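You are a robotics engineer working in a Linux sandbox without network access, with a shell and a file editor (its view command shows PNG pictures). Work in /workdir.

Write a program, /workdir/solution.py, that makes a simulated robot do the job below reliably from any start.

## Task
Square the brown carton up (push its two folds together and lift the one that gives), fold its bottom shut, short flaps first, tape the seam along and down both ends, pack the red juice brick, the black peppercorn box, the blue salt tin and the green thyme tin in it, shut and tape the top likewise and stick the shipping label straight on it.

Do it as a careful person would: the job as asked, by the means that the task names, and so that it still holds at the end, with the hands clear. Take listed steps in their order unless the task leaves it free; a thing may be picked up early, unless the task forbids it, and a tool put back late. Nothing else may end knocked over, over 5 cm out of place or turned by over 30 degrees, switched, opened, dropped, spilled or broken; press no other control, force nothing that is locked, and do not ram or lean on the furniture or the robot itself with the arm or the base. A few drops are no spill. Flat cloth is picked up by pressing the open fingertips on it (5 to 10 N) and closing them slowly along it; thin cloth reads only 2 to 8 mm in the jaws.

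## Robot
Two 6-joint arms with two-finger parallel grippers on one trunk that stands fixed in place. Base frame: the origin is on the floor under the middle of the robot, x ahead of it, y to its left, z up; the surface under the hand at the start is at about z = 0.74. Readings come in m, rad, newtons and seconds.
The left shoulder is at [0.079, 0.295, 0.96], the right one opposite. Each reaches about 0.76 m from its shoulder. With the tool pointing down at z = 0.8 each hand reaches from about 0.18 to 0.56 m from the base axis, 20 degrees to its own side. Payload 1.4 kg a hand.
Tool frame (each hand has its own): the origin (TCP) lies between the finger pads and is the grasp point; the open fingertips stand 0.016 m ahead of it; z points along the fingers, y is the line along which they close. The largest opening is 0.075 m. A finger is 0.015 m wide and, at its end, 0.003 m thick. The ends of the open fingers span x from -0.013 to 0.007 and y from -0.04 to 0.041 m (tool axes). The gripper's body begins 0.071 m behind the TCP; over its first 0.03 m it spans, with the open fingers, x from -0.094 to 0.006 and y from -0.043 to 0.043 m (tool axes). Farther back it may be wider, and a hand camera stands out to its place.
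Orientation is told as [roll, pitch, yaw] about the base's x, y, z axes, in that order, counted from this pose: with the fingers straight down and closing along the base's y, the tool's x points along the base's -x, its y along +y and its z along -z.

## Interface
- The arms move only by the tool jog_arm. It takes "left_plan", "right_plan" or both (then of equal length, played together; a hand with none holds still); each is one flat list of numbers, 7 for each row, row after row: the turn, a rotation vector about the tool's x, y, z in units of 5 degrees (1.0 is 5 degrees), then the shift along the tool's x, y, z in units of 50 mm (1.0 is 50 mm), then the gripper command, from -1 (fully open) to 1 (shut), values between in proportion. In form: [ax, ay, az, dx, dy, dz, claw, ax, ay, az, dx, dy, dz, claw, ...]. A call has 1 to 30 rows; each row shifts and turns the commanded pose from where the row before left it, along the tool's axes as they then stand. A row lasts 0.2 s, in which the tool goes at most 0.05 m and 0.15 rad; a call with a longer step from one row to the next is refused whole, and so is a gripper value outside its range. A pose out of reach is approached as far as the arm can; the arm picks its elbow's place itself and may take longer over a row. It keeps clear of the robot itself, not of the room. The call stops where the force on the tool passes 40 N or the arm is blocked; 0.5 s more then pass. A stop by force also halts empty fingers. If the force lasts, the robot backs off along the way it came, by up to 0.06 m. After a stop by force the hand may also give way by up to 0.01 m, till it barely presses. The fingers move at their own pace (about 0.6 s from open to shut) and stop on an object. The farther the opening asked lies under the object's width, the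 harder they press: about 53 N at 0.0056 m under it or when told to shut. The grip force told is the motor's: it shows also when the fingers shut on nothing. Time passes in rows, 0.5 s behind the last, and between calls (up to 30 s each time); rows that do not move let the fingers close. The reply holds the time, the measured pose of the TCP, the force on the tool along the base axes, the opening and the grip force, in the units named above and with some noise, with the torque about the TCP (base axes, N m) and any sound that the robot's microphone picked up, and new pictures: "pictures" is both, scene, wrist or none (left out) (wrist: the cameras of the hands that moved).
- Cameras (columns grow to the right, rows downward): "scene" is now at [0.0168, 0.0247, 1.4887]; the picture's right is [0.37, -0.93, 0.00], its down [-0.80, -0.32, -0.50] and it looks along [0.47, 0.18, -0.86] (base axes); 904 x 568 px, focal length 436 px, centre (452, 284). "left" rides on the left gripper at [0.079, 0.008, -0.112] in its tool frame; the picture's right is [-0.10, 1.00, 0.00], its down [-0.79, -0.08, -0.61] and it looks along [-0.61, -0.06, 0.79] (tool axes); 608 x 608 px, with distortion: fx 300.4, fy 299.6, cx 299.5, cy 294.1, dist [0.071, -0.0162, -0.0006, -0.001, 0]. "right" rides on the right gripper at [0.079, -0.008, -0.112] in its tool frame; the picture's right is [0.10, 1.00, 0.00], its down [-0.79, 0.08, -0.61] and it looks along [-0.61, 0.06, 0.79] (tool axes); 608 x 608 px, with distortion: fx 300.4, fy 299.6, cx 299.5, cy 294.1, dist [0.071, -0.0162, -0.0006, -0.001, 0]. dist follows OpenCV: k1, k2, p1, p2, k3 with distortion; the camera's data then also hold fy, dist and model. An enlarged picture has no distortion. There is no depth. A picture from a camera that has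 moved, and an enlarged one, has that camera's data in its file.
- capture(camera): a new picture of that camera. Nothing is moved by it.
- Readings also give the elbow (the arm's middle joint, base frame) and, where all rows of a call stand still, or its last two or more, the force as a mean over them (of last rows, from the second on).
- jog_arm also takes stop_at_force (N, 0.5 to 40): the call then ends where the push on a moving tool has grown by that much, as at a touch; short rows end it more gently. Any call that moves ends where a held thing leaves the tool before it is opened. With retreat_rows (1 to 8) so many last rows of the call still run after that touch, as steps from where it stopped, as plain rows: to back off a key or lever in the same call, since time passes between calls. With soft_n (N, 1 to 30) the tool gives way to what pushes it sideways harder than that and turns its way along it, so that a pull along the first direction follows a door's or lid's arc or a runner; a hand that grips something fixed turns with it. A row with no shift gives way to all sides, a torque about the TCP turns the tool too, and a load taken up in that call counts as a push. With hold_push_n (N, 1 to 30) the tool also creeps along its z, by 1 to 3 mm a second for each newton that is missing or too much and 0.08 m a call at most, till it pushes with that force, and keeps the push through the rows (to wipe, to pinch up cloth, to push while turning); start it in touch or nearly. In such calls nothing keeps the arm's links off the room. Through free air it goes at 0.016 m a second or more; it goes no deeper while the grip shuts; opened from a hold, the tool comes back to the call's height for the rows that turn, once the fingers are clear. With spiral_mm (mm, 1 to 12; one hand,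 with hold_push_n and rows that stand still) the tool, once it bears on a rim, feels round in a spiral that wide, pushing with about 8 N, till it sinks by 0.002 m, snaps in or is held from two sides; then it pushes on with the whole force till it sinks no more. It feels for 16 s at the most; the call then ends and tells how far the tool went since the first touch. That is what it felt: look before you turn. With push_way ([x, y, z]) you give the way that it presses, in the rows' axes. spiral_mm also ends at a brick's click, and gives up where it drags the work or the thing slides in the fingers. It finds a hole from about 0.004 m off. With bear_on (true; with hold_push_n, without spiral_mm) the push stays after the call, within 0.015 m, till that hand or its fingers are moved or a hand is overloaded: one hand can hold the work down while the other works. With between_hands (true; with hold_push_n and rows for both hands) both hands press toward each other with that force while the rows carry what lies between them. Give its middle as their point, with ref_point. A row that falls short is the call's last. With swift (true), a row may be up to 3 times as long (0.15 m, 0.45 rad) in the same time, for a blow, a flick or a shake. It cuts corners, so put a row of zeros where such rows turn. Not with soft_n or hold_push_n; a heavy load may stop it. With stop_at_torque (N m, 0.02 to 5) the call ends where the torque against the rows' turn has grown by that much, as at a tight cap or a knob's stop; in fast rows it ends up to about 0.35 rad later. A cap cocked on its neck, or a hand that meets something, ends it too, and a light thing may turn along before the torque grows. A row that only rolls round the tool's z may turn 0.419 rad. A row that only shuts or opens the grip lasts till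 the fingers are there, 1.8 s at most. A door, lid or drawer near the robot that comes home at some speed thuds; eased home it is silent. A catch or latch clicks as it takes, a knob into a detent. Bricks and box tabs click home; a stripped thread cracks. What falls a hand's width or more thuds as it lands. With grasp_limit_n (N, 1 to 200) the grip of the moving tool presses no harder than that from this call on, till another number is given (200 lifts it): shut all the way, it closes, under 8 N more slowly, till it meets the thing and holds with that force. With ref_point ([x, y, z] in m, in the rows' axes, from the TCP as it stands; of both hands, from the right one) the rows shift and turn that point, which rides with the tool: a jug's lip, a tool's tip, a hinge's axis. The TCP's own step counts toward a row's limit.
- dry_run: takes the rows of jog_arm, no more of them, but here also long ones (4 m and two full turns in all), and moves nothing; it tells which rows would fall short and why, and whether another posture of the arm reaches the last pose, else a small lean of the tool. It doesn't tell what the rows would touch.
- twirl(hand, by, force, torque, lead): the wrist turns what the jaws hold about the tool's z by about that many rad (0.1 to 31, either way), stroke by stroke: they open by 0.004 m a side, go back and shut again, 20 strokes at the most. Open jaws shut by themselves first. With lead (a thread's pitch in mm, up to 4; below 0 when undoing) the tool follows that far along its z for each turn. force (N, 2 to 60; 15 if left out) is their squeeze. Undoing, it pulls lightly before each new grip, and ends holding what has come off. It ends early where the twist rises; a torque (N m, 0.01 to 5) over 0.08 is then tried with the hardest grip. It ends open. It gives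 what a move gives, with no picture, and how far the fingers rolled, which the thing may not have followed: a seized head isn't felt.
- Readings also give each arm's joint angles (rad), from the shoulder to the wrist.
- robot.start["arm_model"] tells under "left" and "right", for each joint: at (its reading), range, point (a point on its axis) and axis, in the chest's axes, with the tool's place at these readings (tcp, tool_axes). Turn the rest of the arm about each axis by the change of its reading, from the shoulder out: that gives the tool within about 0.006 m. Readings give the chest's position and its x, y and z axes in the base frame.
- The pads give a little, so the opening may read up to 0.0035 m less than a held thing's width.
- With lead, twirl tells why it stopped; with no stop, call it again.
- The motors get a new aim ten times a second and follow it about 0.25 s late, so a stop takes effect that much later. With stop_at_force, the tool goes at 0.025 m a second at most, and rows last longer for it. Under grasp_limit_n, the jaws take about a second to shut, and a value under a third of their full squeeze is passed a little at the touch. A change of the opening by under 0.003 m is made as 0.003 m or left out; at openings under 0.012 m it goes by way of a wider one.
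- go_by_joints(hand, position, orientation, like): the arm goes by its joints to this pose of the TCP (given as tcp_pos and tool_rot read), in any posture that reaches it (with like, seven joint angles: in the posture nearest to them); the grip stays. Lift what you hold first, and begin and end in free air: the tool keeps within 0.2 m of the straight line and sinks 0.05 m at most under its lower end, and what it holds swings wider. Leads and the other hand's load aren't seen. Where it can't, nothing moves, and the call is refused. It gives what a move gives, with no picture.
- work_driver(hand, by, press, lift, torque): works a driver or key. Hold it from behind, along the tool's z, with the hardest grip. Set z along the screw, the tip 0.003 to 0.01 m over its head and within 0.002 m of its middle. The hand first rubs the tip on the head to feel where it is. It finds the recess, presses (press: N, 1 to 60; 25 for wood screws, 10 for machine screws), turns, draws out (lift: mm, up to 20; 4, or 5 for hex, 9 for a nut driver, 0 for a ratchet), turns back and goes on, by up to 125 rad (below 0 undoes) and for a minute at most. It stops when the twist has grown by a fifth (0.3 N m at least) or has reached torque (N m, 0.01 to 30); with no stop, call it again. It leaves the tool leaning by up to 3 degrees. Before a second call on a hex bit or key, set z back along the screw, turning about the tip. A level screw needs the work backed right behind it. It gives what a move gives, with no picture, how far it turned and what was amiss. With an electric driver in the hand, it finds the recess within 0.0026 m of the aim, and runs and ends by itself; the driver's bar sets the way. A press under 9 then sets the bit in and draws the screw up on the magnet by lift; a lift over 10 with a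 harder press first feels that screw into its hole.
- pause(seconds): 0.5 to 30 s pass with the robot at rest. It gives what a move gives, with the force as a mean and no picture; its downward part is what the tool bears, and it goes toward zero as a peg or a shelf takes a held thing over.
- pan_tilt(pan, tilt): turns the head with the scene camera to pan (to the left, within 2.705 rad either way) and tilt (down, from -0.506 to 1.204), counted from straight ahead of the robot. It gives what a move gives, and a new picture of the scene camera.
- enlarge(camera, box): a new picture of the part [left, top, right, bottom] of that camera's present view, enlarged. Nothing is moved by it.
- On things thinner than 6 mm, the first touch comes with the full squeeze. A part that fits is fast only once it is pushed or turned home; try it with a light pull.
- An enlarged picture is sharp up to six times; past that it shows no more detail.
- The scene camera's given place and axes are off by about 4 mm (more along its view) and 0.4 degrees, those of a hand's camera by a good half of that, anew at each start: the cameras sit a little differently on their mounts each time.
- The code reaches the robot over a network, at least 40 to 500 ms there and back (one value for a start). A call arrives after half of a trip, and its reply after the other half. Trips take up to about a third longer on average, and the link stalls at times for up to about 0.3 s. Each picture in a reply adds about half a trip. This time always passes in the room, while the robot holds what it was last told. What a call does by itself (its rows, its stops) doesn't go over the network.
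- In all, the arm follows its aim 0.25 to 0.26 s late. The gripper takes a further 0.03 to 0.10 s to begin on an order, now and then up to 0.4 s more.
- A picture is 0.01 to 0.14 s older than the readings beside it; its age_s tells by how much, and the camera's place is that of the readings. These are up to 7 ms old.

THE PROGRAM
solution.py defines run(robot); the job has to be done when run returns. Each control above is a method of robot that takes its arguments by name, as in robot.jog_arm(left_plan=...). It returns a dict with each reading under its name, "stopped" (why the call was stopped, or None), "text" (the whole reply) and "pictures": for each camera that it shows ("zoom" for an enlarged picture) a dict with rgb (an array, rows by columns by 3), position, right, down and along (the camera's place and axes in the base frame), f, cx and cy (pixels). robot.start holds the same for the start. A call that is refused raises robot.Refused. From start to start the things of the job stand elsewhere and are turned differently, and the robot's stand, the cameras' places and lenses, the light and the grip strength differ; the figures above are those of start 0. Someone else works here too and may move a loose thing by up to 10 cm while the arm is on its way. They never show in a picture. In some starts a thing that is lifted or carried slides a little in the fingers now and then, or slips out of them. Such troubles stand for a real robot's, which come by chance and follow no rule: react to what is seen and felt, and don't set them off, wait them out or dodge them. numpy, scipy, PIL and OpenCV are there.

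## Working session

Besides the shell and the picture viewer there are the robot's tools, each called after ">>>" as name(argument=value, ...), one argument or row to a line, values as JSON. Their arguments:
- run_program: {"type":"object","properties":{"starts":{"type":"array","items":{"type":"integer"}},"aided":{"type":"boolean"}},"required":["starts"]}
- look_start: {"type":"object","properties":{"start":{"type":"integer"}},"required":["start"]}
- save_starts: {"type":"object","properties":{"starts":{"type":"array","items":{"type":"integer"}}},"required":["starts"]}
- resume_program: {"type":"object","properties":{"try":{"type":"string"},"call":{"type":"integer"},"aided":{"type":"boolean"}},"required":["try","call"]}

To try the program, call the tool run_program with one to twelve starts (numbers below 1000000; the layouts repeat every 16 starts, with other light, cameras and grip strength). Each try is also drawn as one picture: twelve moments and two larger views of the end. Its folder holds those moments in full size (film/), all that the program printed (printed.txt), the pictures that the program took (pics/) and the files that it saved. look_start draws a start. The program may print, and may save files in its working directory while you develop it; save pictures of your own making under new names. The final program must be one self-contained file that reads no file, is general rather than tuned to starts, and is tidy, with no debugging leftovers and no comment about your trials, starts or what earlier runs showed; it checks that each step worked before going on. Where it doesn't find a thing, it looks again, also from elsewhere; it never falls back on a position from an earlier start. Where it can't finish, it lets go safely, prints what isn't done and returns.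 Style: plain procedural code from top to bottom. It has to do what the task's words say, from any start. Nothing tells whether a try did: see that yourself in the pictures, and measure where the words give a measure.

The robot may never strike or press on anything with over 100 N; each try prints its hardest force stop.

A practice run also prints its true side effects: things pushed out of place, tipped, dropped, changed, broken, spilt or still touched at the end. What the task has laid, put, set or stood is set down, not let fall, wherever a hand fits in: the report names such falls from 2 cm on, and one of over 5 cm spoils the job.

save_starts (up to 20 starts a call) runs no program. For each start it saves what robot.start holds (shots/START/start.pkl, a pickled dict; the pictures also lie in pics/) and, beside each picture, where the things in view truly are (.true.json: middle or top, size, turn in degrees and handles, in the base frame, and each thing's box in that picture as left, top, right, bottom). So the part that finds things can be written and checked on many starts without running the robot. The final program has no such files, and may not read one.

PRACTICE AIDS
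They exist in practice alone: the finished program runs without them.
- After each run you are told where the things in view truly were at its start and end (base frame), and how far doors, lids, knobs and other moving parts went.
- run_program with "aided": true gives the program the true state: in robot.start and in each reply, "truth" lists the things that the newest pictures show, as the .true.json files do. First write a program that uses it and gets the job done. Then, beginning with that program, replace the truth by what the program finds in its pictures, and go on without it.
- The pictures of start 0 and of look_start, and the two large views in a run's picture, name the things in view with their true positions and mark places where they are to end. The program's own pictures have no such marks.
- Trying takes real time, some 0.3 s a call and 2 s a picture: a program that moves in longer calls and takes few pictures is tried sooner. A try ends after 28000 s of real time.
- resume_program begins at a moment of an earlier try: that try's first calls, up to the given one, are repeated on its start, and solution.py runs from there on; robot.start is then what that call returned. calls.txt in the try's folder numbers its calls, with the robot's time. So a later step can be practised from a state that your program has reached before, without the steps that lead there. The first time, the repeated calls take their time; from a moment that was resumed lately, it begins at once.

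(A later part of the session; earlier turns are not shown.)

```bash
cd /workdir && grep -v chose runs/118_start98/log.txt | tail -40 | cut -c1-220; echo ------; grep -v chose runs/118_start120/log.txt | cut -c1-200 | grep -n -i "item\|trouble\|BEGIN\|FAILED\|shove\|feeder\|slot\|black" | head -80
```

```text
   T  ([0.478, 0.04, 0.795], -25.0, 90) bbf:90 btf:90 fbf:90 ftf:90 lbf:90 lw:88 rbf:90 rtf:90 rw:88
#1275 t=2164.8 r p=[0.2187 0.0952 0.9657] F=[ 1.3 -0.9 -2.1] o=0.0218 | l p=[ 0.4642 -0.0123  0.8438] F=[ -1.2   1.2 -14.2] o=0.0496
  roller [ 0.136  0.002 -0.029] [ 0.128  0.004 -0.024] 52 [-0.9  1.1 -1.2] [-3.9 -1.7 -3.5] L [-0.007 -0.023 -0.007] []
   T  ([0.478, 0.04, 0.795], -25.0, 90) bbf:90 btf:90 fbf:90 ftf:90 lbf:90 lw:88 rbf:90 rtf:90 rw:88
#1276 t=2165.8 r p=[0.2196 0.0944 0.9656] F=[ 2.5 -0.4 -2.3] o=0.0218 | l p=[ 0.4618 -0.0135  0.8439] F=[ -2.2   1.2 -14.1] o=0.0496
  roller [ 0.134  0.003 -0.027] [ 0.128  0.004 -0.024] 52 [-2.2  0.3 -1.4] [-4.4 -1.9 -3.5] L [-0.005 -0.02  -0.007] []
   T  ([0.478, 0.04, 0.795], -25.0, 90) bbf:90 btf:90 fbf:90 ftf:90 lbf:90 lw:88 rbf:90 rtf:90 rw:88
#1277 t=2167.1 r p=[0.2275 0.0903 0.9737] F=[ 7.3  0.2 -3.1] o=0.0218 | l p=[ 0.4609 -0.0136  0.8436] F=[ -4.9   2.3 -13.9] o=0.0496 heard: rip
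  roller [ 0.116  0.004 -0.012] [ 0.123  0.004 -0.024] 52 [-6. -0. -0.] [-6.9 -1.7 -3.6] L [-0.005 -0.02  -0.008] ['heard: rip']
   T  ([0.478, 0.04, 0.795], -25.0, 90) bbf:90 btf:90 fbf:90 ftf:90 lbf:90 lw:88 rbf:90 rtf:90 rw:88
#1278 t=2168.2 r p=[0.2359 0.0893 0.9828] F=[ 9.   3.5 -7. ] o=0.0218 | l p=[ 0.4609 -0.0135  0.8435] F=[ -4.8   2.2 -13.9] o=0.0496 heard: rip
  roller [ 0.107 -0.    -0.001] [ 0.116  0.    -0.021] 52 [-6. -0. -2.] [-9.1 -3.7 -8.5] L [-0.004 -0.02  -0.008] ['heard: rip']
   T  ([0.478, 0.04, 0.795], -25.0, 90) bbf:90 btf:90 fbf:90 ftf:90 lbf:90 lw:88 rbf:90 rtf:90 rw:88
#1279 t=2169.6 r p=[0.2429 0.0897 0.9905] F=[ 6.1  4.9 -6.2] o=0.0218 | l p=[ 0.4602 -0.0146  0.8438] F=[ -6.   -0.6 -14.1] o=0.0498
  roller [ 0.105 -0.008  0.002] [ 0.107 -0.    -0.01 ] 52 [-6. -4. -5.] [-6.3 -4.1 -8. ] L [-0.004 -0.019 -0.007] []
   T  ([0.478, 0.04, 0.795], -25.0, 90) bbf:90 btf:90 fbf:90 ftf:90 lbf:90 lw:88 rbf:90 rtf:90 rw:88
#1280 t=2170.6 r p=[0.2517 0.0845 0.9913] F=[ 2.7  2.1 -5.4] o=0.0218 | l p=[ 0.4602 -0.0144  0.8439] F=[ -5.9  -0.4 -14.2] o=0.0498
  roller [ 0.094 -0.003  0.005] [ 0.105 -0.    -0.007] 52 [-6.  -3.7 -5. ] [-4.5 -2.4 -6.8] L [-0.004 -0.019 -0.007] []
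   T  ([0.478, 0.04, 0.795], -25.0, 90) bbf:90 btf:90 fbf:90 ftf:90 lbf:90 lw:88 rbf:90 rtf:90 rw:88
TROUBLE the roller has run off the carton
#1281 t=2172.3 l p=[ 0.4624 -0.0162  0.848 ] F=[-0.9  0.7 -0.6] o=0.0616
#1282 t=2173.8 l p=[ 0.4669 -0.0003  0.9026] F=[-1.2  1.6  1.3] o=0.0616
#1283 t=2188.5 r p=[ 0.4227 -0.3797  0.9519] F=[ 0.2  0.1 -0.5] o=0.0218 heard: snap
#1284 t=2192.2 r p=[ 0.2182 -0.488   0.8273] F=[-2.  -0.7  4.4] o=0.0218
#1285 t=2193.8 r p=[ 0.2193 -0.4945  0.7666] F=[-0.4  0.5  0.1] o=0.0218
#1286 t=2194.7 r p=[ 0.2182 -0.4916  0.7554] F=[-0.2  0.4  0. ] o=0.0218
#1287 t=2195.7 r p=[ 0.2172 -0.4916  0.7548] F=[-0.1  0.2  0.2] o=0.0218
#1288 t=2196.8 r p=[ 0.2169 -0.4938  0.7513] F=[ 0.5  0.4 -0.6] o=0.0218
#1289 t=2198.8 r p=[ 0.2171 -0.4934  0.7515] F=[ 0.4  0.3 -0.6] o=0.0459
#1290 t=2200.5 r p=[ 0.2148 -0.488   0.8242] F=[-1.7 -1.2  5.4] o=0.0459
#1291 t=2204.1 l p=[0.2671 0.366  1.1801] F=[ 0.9  1.1 -0.8] o=0.0616
#1292 t=2208.0 r p=[ 0.3101 -0.3748  1.1269] F=[-2.   0.2  2.4] o=0.0459
  shares [0.76 0.81]
  == measured 0.81 front wall err [-1.  1. -0.] K [ 0.446 -0.03   0.795] long axis 155.1 skew 87.8 [[90, 90, 90, 90], [86, -61, 83, 90]]
   T  ([0.477, 0.04, 0.795], -25.0, 90) btf:90
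TROUBLE the roller has run off the carton
#1295 t=2210.3 l p=[0.2653 0.3663 1.1795] F=[ 0.2  0.  -0.3] o=0.0736
#1296 t=2211.8 r p=[ 0.3063 -0.3739  1.1248] F=[-0.1 -0.1  0. ] o=0.0577
#1297 t=2212.7 r p=[ 0.3079 -0.3748  1.1301] F=[-0.9 -0.2  0.6] o=0.0577
FAILED taping the top the roller has run off the carton
------
1:BEGIN finding the things 0 0
70:  hunt black peppercorn box 0.95
71:  at black  [0.418 0.15  0.755] -50 err [-2  0  0] -0.9
73:BEGIN making room 108 180
120:  feeder [ 0.028 -0.4    0.   ] opening [ 0.42  -0.055] 24
130:STEP carry_item 135 234
136:  item red juice brick right [ 0.414 -0.085] [ 0.203 -0.691] (-8, 0.5, 0) 0.91
159:STEP carry_item 156 301
165:  item blue salt tin right [ 0.527 -0.017] [ 0.238 -0.797] (22, 0.5, 0) 1
187:STEP carry_item 176 339
193:  item green thyme tin right [ 0.364 -0.003] [ 0.131 -0.515] (0, 0.5, 0) 0.53
216:STEP carry_item 198 376
217:  at black 0.98 [0.418 0.15  0.755] -50 err [-2  0  0] -0.7
222:  item black peppercorn box left [0.418 0.15 ] [0.412 0.158] (0, 0.5, 0) 0.35
224:  at black 0.60 [0.416 0.151 0.755] -49 err [-4  1  0] -0.3
240:  at black 0.88 [0.416 0.154 0.755] -57 err [-2  0  0] -1.2
246:  shove label right [ 0.02 -0.02  0.  ] 1.0
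258:   T shoved ([0.251, -0.18, 0.742], -135.0, 0) 
265:  shove label right [-0.071 -0.071 -0.   ] -0.4
279:   T shoved ([0.251, -0.18, 0.742], -135.0, 0) 
292:  shove label right [-0.071 -0.071 -0.   ] -0.3
306:   T shoved ([0.251, -0.18, 0.742], -135.0, 0) 
319:  shove label right [-0.106 -0.106 -0.   ] -0.2
331:TROUBLE stopped in row 2 (right hand): the arm was blocked (hand on something outside); the commanded pose is now the measured one
357:  shove label right [-0.106 -0.106 -0.   ] -0.2
371:TROUBLE stopped in row 1 (right hand): the arm was blocked (hand on something outside); the commanded pose is now the measured one
398:  shove label right [-0.106 -0.106 -0.   ] -0.2
412:TROUBLE stopped in row 1 (right hand): the arm was blocked (hand on something outside); the commanded pose is now the measured one
442:  shove label right [-0.106 -0.106 -0.   ] -0.2
456:TROUBLE stopped in row 1 (right hand): the arm was blocked (hand on something outside); the commanded pose is now the measured one
481:  shove label right [-0.106 -0.106 -0.   ] -0.3
495:   T shoved ([0.251, -0.18, 0.742], -135.0, 0) 
509:  shove label right [-0.08 -0.08 -0.  ] 0.2
521:   T shoved ([0.251, -0.18, 0.742], -135.0, 0) 
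535:BEGIN squaring the carton up 407 726
765:BEGIN standing it bottom up 550 993
788:BEGIN folding the bottom 564 1060
987:BEGIN taping the bottom 669 1241
1190:BEGIN turning the carton over 771 1420
1195:  shove carton left [-0.013 -0.027 -0.   ] 0.6
1203:   T shoved ([0.357, -0.124, 0.869], -26.0, 90) bbf:90 fbf:90 lbf:90 lw:90 rbf:90 rw:90
1285:BEGIN packing 820 1549
1287:TROUBLE the hands cannot reach that
1395:  slot red juice brick [-0.05   0.034  0.   ] 0.84 right (0, 0.5, 0) 1
1417:   item {'name': 'red juice brick', 'centre': [0.403, -0.005, 0.765], 'size': [0.085, 0.048, 0.036], 'yaw': -27.0, 'tilt': 0, 'foot_top_z': [0.747, 0.783]} [ 0.4   -0.004  0.766]
1425:  at black 0.90 [0.416 0.154 0.755] -57 err [-2  0  0] -1.2
1429:  slot black peppercorn box [ 0.    -0.034  0.   ] 0.9 left (32, 0.5, 0) -0.39
1430:STEP carry_item 910 1691
1431:  at black 0.88 [0.416 0.154 0.755] -57 err [-2  0  0] -1.2
1436:  item black peppercorn box left [0.416 0.154] [ 0.201 -0.232] (40, -1, 14) 0.4
1438:  at black 0.41 [0.41  0.157 0.755] -57 err [-8  3  0] -0.6
1439:TROUBLE the black peppercorn box does not lie as it did
1444:  at black 0.88 [0.417 0.154 0.755] -57 err [-1  0  0] -1.3
1445:STEP carry_item 918 1714
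1446:  at black 0.90 [0.417 0.154 0.755] -57 err [-1  0  0] -1.3
1451:  item black peppercorn box left [0.417 0.154] [ 0.201 -0.232] (40, -1, 14) 0.4
1453:  at black 0.42 [0.411 0.157 0.755] -57 err [-7  3  0] -0.6
1454:TROUBLE the black peppercorn box does not lie as it did
1459:  at black 0.91 [0.417 0.154 0.755] -57 err [-1  0  0] -1.2
1460:STEP carry_item 926 1728
1461:  at black 0.91 [0.417 0.154 0.755] -57 err [-1  0  0] -1.2
1466:  item black peppercorn box left [0.417 0.154] [ 0.201 -0.232] (40, -1, 14) 0.4
1468:  at black 0.41 [0.41  0.157 0.755] -57 err [-8  3  0] -0.5
1469:TROUBLE the black peppercorn box does not lie as it did
1474:  at black 0.89 [0.416 0.154 0.755] -57 err [-2  0  0] -1.2
1475:STEP carry_item 934 1743
1476:  at black 0.90 [0.417 0.154 0.755] -57 err [-1  0  0] -1.3
1481:  item black peppercorn box left [0.417 0.154] [ 0.201 -0.232] (40, -1, 14) 0.4
1483:  at black 0.42 [0.411 0.158 0.755] -57 err [-7  4  0] -0.7
1484:TROUBLE the black peppercorn box does not lie as it did
1489:  at black 0.92 [0.417 0.154 0.755] -57 err [-1  0  0] -1.2
1490:TROUBLE the black peppercorn box does not lie as it did
1499:  at black 0.89 [0.416 0.154 0.755] -57 err [-2  0  0] -1.3
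1503:  slot black peppercorn box [ 0.    -0.034  0.   ] 0.83 left (32, 0.5, 0) -0.4
1504:STEP carry_item 952 1760
1505:  at black 0.91 [0.416 0.154 0.755] -57 err [-2  0  0] -1.3
1510:  item black peppercorn box left [0.416 0.154] [ 0.201 -0.232] (40, -1, 14) 0.4
1512:  at black 0.41 [0.411 0.158 0.755] -57 err [-7  4  0] -0.6
1513:TROUBLE the black peppercorn box does not lie as it did
1518:  at black 0.92 [0.417 0.154 0.755] -57 err [-1  0  0] -1.2
```

```bash
cd /workdir && cat src/e_gun.py && cat src/g_tape.py
```

```text
# ---- taking things, and the tape gun; its frame has x from the handle toward the roller, and z up where it lies
ROLLER, WEIGHT = V(0.1415, -0.0505, 0), V(0.02, -0.005, 0)
GUN_BALLS = np.array([(*(V(0.0345, 0.0075) + 0.027 * level(a * D)[:2]), 0, 0.035) for a in range(0, 360, 60)] + [(*ROLLER[:2], z, 0.013) for z in (-0.018, 0, 0.018)]
                     + [(0.128, -0.028, z, 0.007) for z in (-0.02, 0, 0.02)] + [(0.1, -0.025, -0.022, 0.012)] + [(x, -0.017, 0, 0.018) for x in (-0.14, -0.11, -0.08, -0.05)])
def take(hand, name, grip, width, size, force):
    """Bring the open hand over a thing, make sure with its camera that the thing is there, and grip it where it is so thick."""
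    travel(hand, shifted(S['at'][name] @ grip, 0.08 * Z), width)
    pics = [look(hand)]
    if not check(name, pics, 0.012, 0.35):
        G, share, kind = find(name, pics, S['at'][name], V(0.04, 0.04))
        if share > SEEN.get(name, 0.6): set_thing(name, G, kind)
        raise Failed('the %s does not lie as it did' % name)
    T = S['at'][name] @ grip; servo(hand, shifted(T, 0.04 * Z)); go(hand, T, speed=0.06); servo(hand, T, limit=5)
    if tip(hand)[2] - T[2, 3] > 0.006: raise Failed('the hand does not get down on the %s' % name)
    jaws(hand, 0, grasp_limit_n=force)
    if abs(opening(hand) - size) > 0.007: raise Failed('the %s is not in the hand' % name)
    S['taken'][hand] = name, S['at'].pop(name), T; del S['things'][name]
    return T
def release(hand, width):
    S['load'][hand] = S['held'][hand] = S['taken'][hand] = None; jaws(hand, width, grasp_limit_n=200)
def put_back(hand):
    """Set what the hand holds down where it was taken; if it has slipped out, it will have to be searched for."""
    name, G, T = S['taken'][hand]; width = opening(hand)
    if width > 0.008: travel(hand, shifted(T, 0.08 * Z), speed=0.15); go(hand, shifted(T, 0.015 * Z)); servo(hand, shifted(T, 0.004 * Z), limit=5); S['load'][hand] = None; go(hand, T, speed=0.05)
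    release(hand, min(width + 0.024, 0.075)); set_thing(name, G)
    if width > 0.008: go(hand, shifted(T, 0.08 * Z))
# The hand's poses in the gun's frame; in the first, which is for taping, the camera is on the roller's side.
GRIPS = [tool(lean, 0, camera, x, -0.017, 0) @ offset(0, 0, 0.018) for lean, camera, x in ((15, 0, -0.05), (15, 180, -0.06), (0, 180, -0.068), (28, 180, -0.055), (-6, 180, -0.071))]
def gun_reach(grip, *frames):
    options = ways(lambda: [shifted(grip, z * Z) for z in (0.08, 0)])
    return min(pick('right', G, options, 0.015, width=0.045, touch=['table'], skip=['gun', 'arm'])[1] for G in frames)
def take_gun(grip):
    S['grip'] = grip; T = take('right', 'gun', grip, 0.055, 0.021, 200)
    carry('right', inv(grip), GUN_BALLS); S['load']['right'] = 3.8 * Z, at(inv(grip), WEIGHT)
    go('right', shifted(T, 0.08 * Z))
    gun('lifted')  # dev
def move_gun(G):
    """Lay the gun into this frame."""
    def carry_gun():
        take_gun(search(lambda grip: [gun_reach(grip, S['at']['gun'], G)], GRIPS, np.arange(len(GRIPS)) * 0.02)[0])
        S['taken']['right'] = 'gun', G, G @ S['grip']; put_back('right')
    def there():
        park(); locate('gun')
        return norm((S['at']['gun'] - G)[:3, 3]) < 0.012 and norm((S['at']['gun'] - G)[:3, 0]) < 0.15
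    if not np.allclose(G, S['at']['gun']): persist(carry_gun, there)
def gun_spot(ratings, otherwise):
    """The best frame for the gun that leaves the work these ratings; one from which it can't be taken for taping is rated otherwise."""
    now = S['at']['gun']
    def rate(G):
        set_thing('gun', G); yield 1 if G is now else clearance(S['things']['gun'], 'gun') / 0.03
        yield max(gun_reach(GRIPS[0], G), otherwise)
        yield max(gun_reach(grip, now, G) for grip in GRIPS)
        yield max(gun_reach(grip, S['home']['gun'], G) for grip in GRIPS)
        yield from ratings()
    points = spread_over(S['at']['table'] @ offset(0, -0.15, 0.029), V(0.305, 0.28), 0.025)
    spots = [frame(rz(turn * D + heading(p - BASE['right'])), p) @ offset(*-WEIGHT) for p in points if norm(p - BASE['right']) < 0.62 for turn in range(-110, 111, 15)]
    G, rating = search(rate, [now] + spots, [0] + [0.25 - 0.5 * min(norm(at(T, GUN_BALLS[:, :3]) - V(0.43, -0.05, TABLE)).min(), 0.4) for T in spots]); set_thing('gun', now)
    P('  gun spot', np.round(G[:2, 3], 3), round(heading(G[:3, 0]) / D), round(rating, 2), 'ready', round(gun_reach(GRIPS[0], G), 1))  # dev
    return G
def clear_gun():
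    """Lay the gun where it is out of the way while the carton is opened."""
    things = dict(S['things']); del S['things']['gun']; goal, rating, in_the_way = plan_room(opening_rating, *opening_spots())
    for name in in_the_way: del S['things'][name]
    P('  opening', np.round(goal[:2, 3], 3), round(heading(goal[:3, 0]) / D), round(rating, 2), in_the_way)  # dev
    def ratings():
        yield from (r + 1 - rating for r in opening_rating(goal))
        yield sheet_path(sheet(), goal)[1]
    G = gun_spot(ratings, 0.6); S['things'] = things; move_gun(G)
def gun(tag):  # dev
    g=truth().get('red tape gun');G=pose('right')@inv(S['grip']);E=inv(G)
    P('   gun',tag,'off',(np.round(at(E,g['centre'])*1e3),round(g['yaw']-heading(G[:3,0])/D),g['tilt']) if g else None,'F',np.round(felt('right',at(inv(S['grip']),ROLLER)),1),'o',opening('right'))
# ---- taping
END = LENGTH / 2 + BOARD
def seam(K):
    """The frame on the middle of the upper seam: x along it toward the robot, z up."""
    return frame(rz(heading(-np.sign(K[0, 0]) * K[:3, 0])), K[:3, 3] + (HEIGHT / 2 + BOARD) * Z)
def gun_pose(p, tilt):
    """The hand's pose in the seam's frame, with the gun's roller at this place and its handle tilted forward."""
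    R = ry(tilt * D) @ np.column_stack([-Z, -X, Y])
    return frame(R, p - R @ ROLLER) @ (S['grip'] if S['held']['right'] is not None else GRIPS[0])
def roller(H): return at(inv(H) @ pose('right') @ inv(S['grip']), ROLLER)
def press_roller(H, p, tilt, force, hold):
    """Bring the roller to this place with this force, while the left hand holds the carton against it; gives the force still wanting."""
    F = H[:3, :3] @ force; point = at(inv(S['grip']), ROLLER); aims = {'right': bear('right', H @ gun_pose(p, tilt), F, point)}
    if hold is not None: aims['left'] = bear('left', hold, -0.8 * F * V(1, 1, 0) - 16 * Z)
    r = play(aims, 0.05)
    P('  roller', np.round(roller(H), 3), np.round(p, 3), round(tilt), np.round(force, 1), np.round(H[:3, :3].T @ felt('right', point), 1), 'L', np.round(at(inv(H), tip('left')), 3), re.findall('heard.*', r['text'])); show()  # dev
def wanting(H, error):
    """The force that moves the roller by this much."""
    J = H[:3, :3].T @ jacobian('right', joints('right'), at(inv(S['grip']), ROLLER))[:3]
    return np.linalg.solve(J / STIFF @ J.T, error)
def roll(H, press, step, goal, tilt, hold):
    """Roll along a face of the carton in steps with this force on it, keeping to the seam's line, till the roller has come as far as goal."""
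    start = roller(H); way, into = unit(step), unit(press); force = press + V(0.7, 0, 2) * way; free = 1 - np.abs(into); lefts = [1, 1, 1]; most = V(3, 2 if hold is None else 4, 5)
    for _ in range(30):
        left = goal - dot(roller(H), way); lefts.append(left)
        if left < (0.003 if left < lefts[-4] - 0.002 else 0.015) or 'snap' in S['heard']: return
        p = roller(H) * V(1, 0, 1) + way * min(left, norm(step)); press_roller(H, p, tilt(p), force, hold)
        if dot(roller(H) - start, into) > 0.02: raise Failed('the roller has run off the carton')
        force = press + free * np.clip(force + 0.6 * wanting(H, free * (p - roller(H))), -most, most)
    raise Failed('the roller is stuck')
def hover(H, p, tilt, hold, near):
    """Bring the roller to this place through the air."""
    force = 0 * Z
    for _ in range(5):
        press_roller(H, p, tilt, force, hold)
        if (np.abs(p - roller(H)) < near).all(): return force
        force = force + 0.8 * wanting(H, p - roller(H))
    return force
def taping_ways(K, flaps):
    """The right hand's way with the gun, and the left hand's holds on the near end and on the far end of the seam."""
    H = seam(K); carton = panels(K, S['skew'], turned(flaps, upper_end(K), dict.fromkeys(range(4), 90 * D))); held = S['held']['right']; r = END + 0.012
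    way = [gun_pose(V(x, 0, z), tilt) for x, z, tilt in ((-r - 0.035, -0.047, 3), (-r, 0.022, 3), (0.06 - r, 0.012, 3), (0, 0.012, 20), (r, 0.012, 52), (r, -0.055, 52), (r, -0.055, 25), (r + 0.03, 0.045, 25))]
    if held is None: carry('right', inv(GRIPS[0]), GUN_BALLS)
    rated = [pick('right', H, ways(lambda: way), 0.012, width=0.022, skip=['carton', 'arm'])]; Q = ik('right', H @ np.array(way))[0]
    for other, rise, places, sides, towards in ((Q[:3], 0.07, (0.07, 0.08, 0.06), [0], [180]), (Q[4:7], 0.035, (-0.04, -0.07, -0.01, 0.02), (0, -0.018, -0.036), range(60, 241, 30))):
        options = ways(lambda x, y, lean, toward, camera: [tool(lean, toward, camera, x, y, z) for z in (rise, 0)], places, sides, (20, 12), towards, (180, 0))
        rated.append(pick('left', H, options, 0.015, width=0.06, touch=['carton'], other=other, carton=carton))
    S['held']['right'] = held
    return rated
def hold_long_flaps(H, hold):
    """Catch both long flaps with the left hand's open fingers, and press them shut."""
    K = S['K']; end = upper_end(K); first = np.clip(S['flaps'][end, [0, 2]].min(), 35 * D, 70 * D)
    on_both = lambda angle, width, more=0: shifted(hold, ((WIDTH - width) / 2 / np.tan(angle) + more) * Z)
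    travel('left', on_both(first, 0.075, 0.035), 0.075); servo('left', on_both(first, 0.075, 0.022))
    for a, width, force in ((first, 0.075, 2), ((first + 70 * D) / 2, 0.064, 6), (72 * D, 0.05, 10), (90 * D, 0.044, 16)):
        push('left', on_both(a, width), -force * Z, widths={'left': width})
        loc(H, round(a / D))  # dev
    if at(inv(H), tip('left'))[2] > 0.008: raise Failed('the long flaps do not shut')
    set_carton(K, S['skew'], turned(S['flaps'], end, dict.fromkeys(range(4), 90 * D)))
def lift_off(hand, T, away=0.05 * Z): push(hand, T, 0 * Z, 0.1); go(hand, shifted(T, away))
def track():
    """The seam's frame from a new close-up, as the carton shifts under the hands."""
    pic = carton_picture(S['K'], 0.2); K, share = refine([pic], 'brown', solids(panels(np.eye(4), S['skew'], S['flaps'])), S['K'], 0.012, 0.3)
    P('  track', round(share, 2), np.round(at(inv(seam(S['K'])), seam(K)[:3, 3]), 3), round(wrap(heading(K[:3, 0]) - heading(S['K'][:3, 0])) / D, 1))  # dev
    if share > 0.5: set_carton(K, S['skew'], S['flaps'])
    report('tracked', pic)  # dev
    return seam(S['K'])
def land(H, p, tilt, press, hold, aside=0):
    """Bring the roller from this place onto a wall; it drifts sideways as the force grows, so the aim is put right till it is on the seam's line."""
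    for _ in range(3):
        hover(H, p + aside * Y, tilt, hold, V(0.008, 0.004, 0.004)); press_roller(H, p + aside * Y + 0.005 * unit(press), tilt, press, hold)
        if abs(roller(H)[1]) < 0.005: return
        aside = np.clip(aside - roller(H)[1], -0.018, 0.018)
def tape():
    """Roll the gun up the far wall, along the seam and down the near wall, and cut the tape."""
    _, ((_, hold), _), _ = best(*taping_ways(S['K'], S['flaps'])); hold_long_flaps(seam(S['K']), hold); H = track(); p = V(-END - 0.02, 0, -0.045); upright = lambda p: 3
    travel('right', H @ gun_pose(p - 0.027 * X, 3), speed=0.15); land(H, p, 3, 6 * X, hold); S['heard'] = ''
    roll(H, 6 * X, 0.008 * Z, -0.014, upright, hold); far = roller(H)[0]; near = far + 2 * END + 0.022; started = 'rip' in S['heard']
    press_roller(H, roller(H), 3, 0.5 * X + 1.5 * Z, hold); hover(H, V(far, 0, 0.022), 3, hold, V(0.02, 0.02, 0.005))
    force = hover(H, V(far + 0.022, 0, 0.02), 3, hold, V(0.005, 0.006, 0.01)); press_roller(H, V(far + 0.022, 0, 0.011), 3, force * X - 6 * Z, hold)
    if not started: raise Failed('the tape does not take')
    if roller(H)[2] < -0.003: raise Failed('the roller has missed the top')
    roll(H, -6 * Z, 0.014 * X, far + 0.06, upright, hold); press_roller(H, roller(H), 3, -8 * Z, None); lift_off('left', hold, H[:3, :3] @ V(0.02, 0, 0.06)); park('left')
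    for goal in (0.03, near - 0.028): H = track(); roll(H, -6 * Z, 0.014 * X, goal, lambda p: np.interp(p[0], (-0.04, END - 0.02), (3, 52)), None)
    if 'snap' in S['heard']: raise Failed('the tape has torn')
    top = roller(H)[2]; (above, hold), _ = taping_ways(S['K'], S['flaps'])[2]; travel('left', above, 0.05); go('left', hold); push('left', hold, -16 * Z)
    hover(H, V(near, 0, top), 52, hold, V(0.004, 0.01, 0.01)); H = track(); rips = S['heard'].count('rip')
    land(H, V(near, 0, top - 0.026), 52, -6 * X, hold, -0.006); roll(H, -6 * X, -0.009 * Z, 0.054 - top, lambda p: 52, hold)
    if S['heard'].count('rip') < rips + 3 and 'snap' not in S['heard']: H = track(); land(H, V(near, 0, top - 0.05), 52, -7.5 * X, hold, -0.006)
    P(S['heard'])  # dev
    p = roller(H)
    for tilt in (52, 44, 36, 29, 22):
        if tilt < 52: press_roller(H, p, tilt, -4 * X, hold)
        if 'snap' in S['heard']: break
    S['whole'] = True; press_roller(H, p + 0.03 * X, tilt, 0 * X, hold); lift_off('left', hold, (above - hold)[:3, 3]); attempt(park, 'left'); go('right', H @ gun_pose(p + V(0.03, 0, 0.1), tilt))
def tape_shows(depths=(0.022, 0.032)):
    """Whether tape shows all along the upper seam, and so far down the near wall."""
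    H = seam(S['K']); pic = close_up(H[:3, 3], 0.16); line = [(x, 0) for x in np.linspace(-0.09, 0.09, 7)] + [(END, -z) for z in depths]
    across = sample(cv2.GaussianBlur(tone(pic, 'tape'), (0, 0), 2), pixel(pic, at(H, np.array([[(x, y, z) for y in (-0.008, 0.008, -0.042, 0.042)] for x, z in line]))))
    P('  tape shows', np.round((across[:, :2].mean(1) - across[:, 2:].mean(1)) * 100).astype(int))  # dev
    return (across[:, :2].mean(1) - across[:, 2:].mean(1)).min() > 0.02
def tape_seam():
    """Take the gun from its place, tape the upper seam, and put the gun back."""
    end = upper_end(S['K']); S['whole'] = False
    def run_tape():
        shut_long_flaps(); best(*taping_ways(S['K'], S['flaps'])); locate('gun')
        if gun_reach(GRIPS[0], S['at']['gun']) < 0.6: move_gun(gun_spot(lambda: [clearance(S['things']['carton']) / 0.1], -2))
        take_gun(GRIPS[0]); tape(); park('left'); put_back('right')
    work(run_tape, lambda: measure(1, long_flaps(end, 8)) and S['whole'] and tape_shows())
    S['taped'][end] = True; set_carton(S['K'], S['skew'], turned(S['flaps'], end, dict.fromkeys(range(4), 90 * D)))
```

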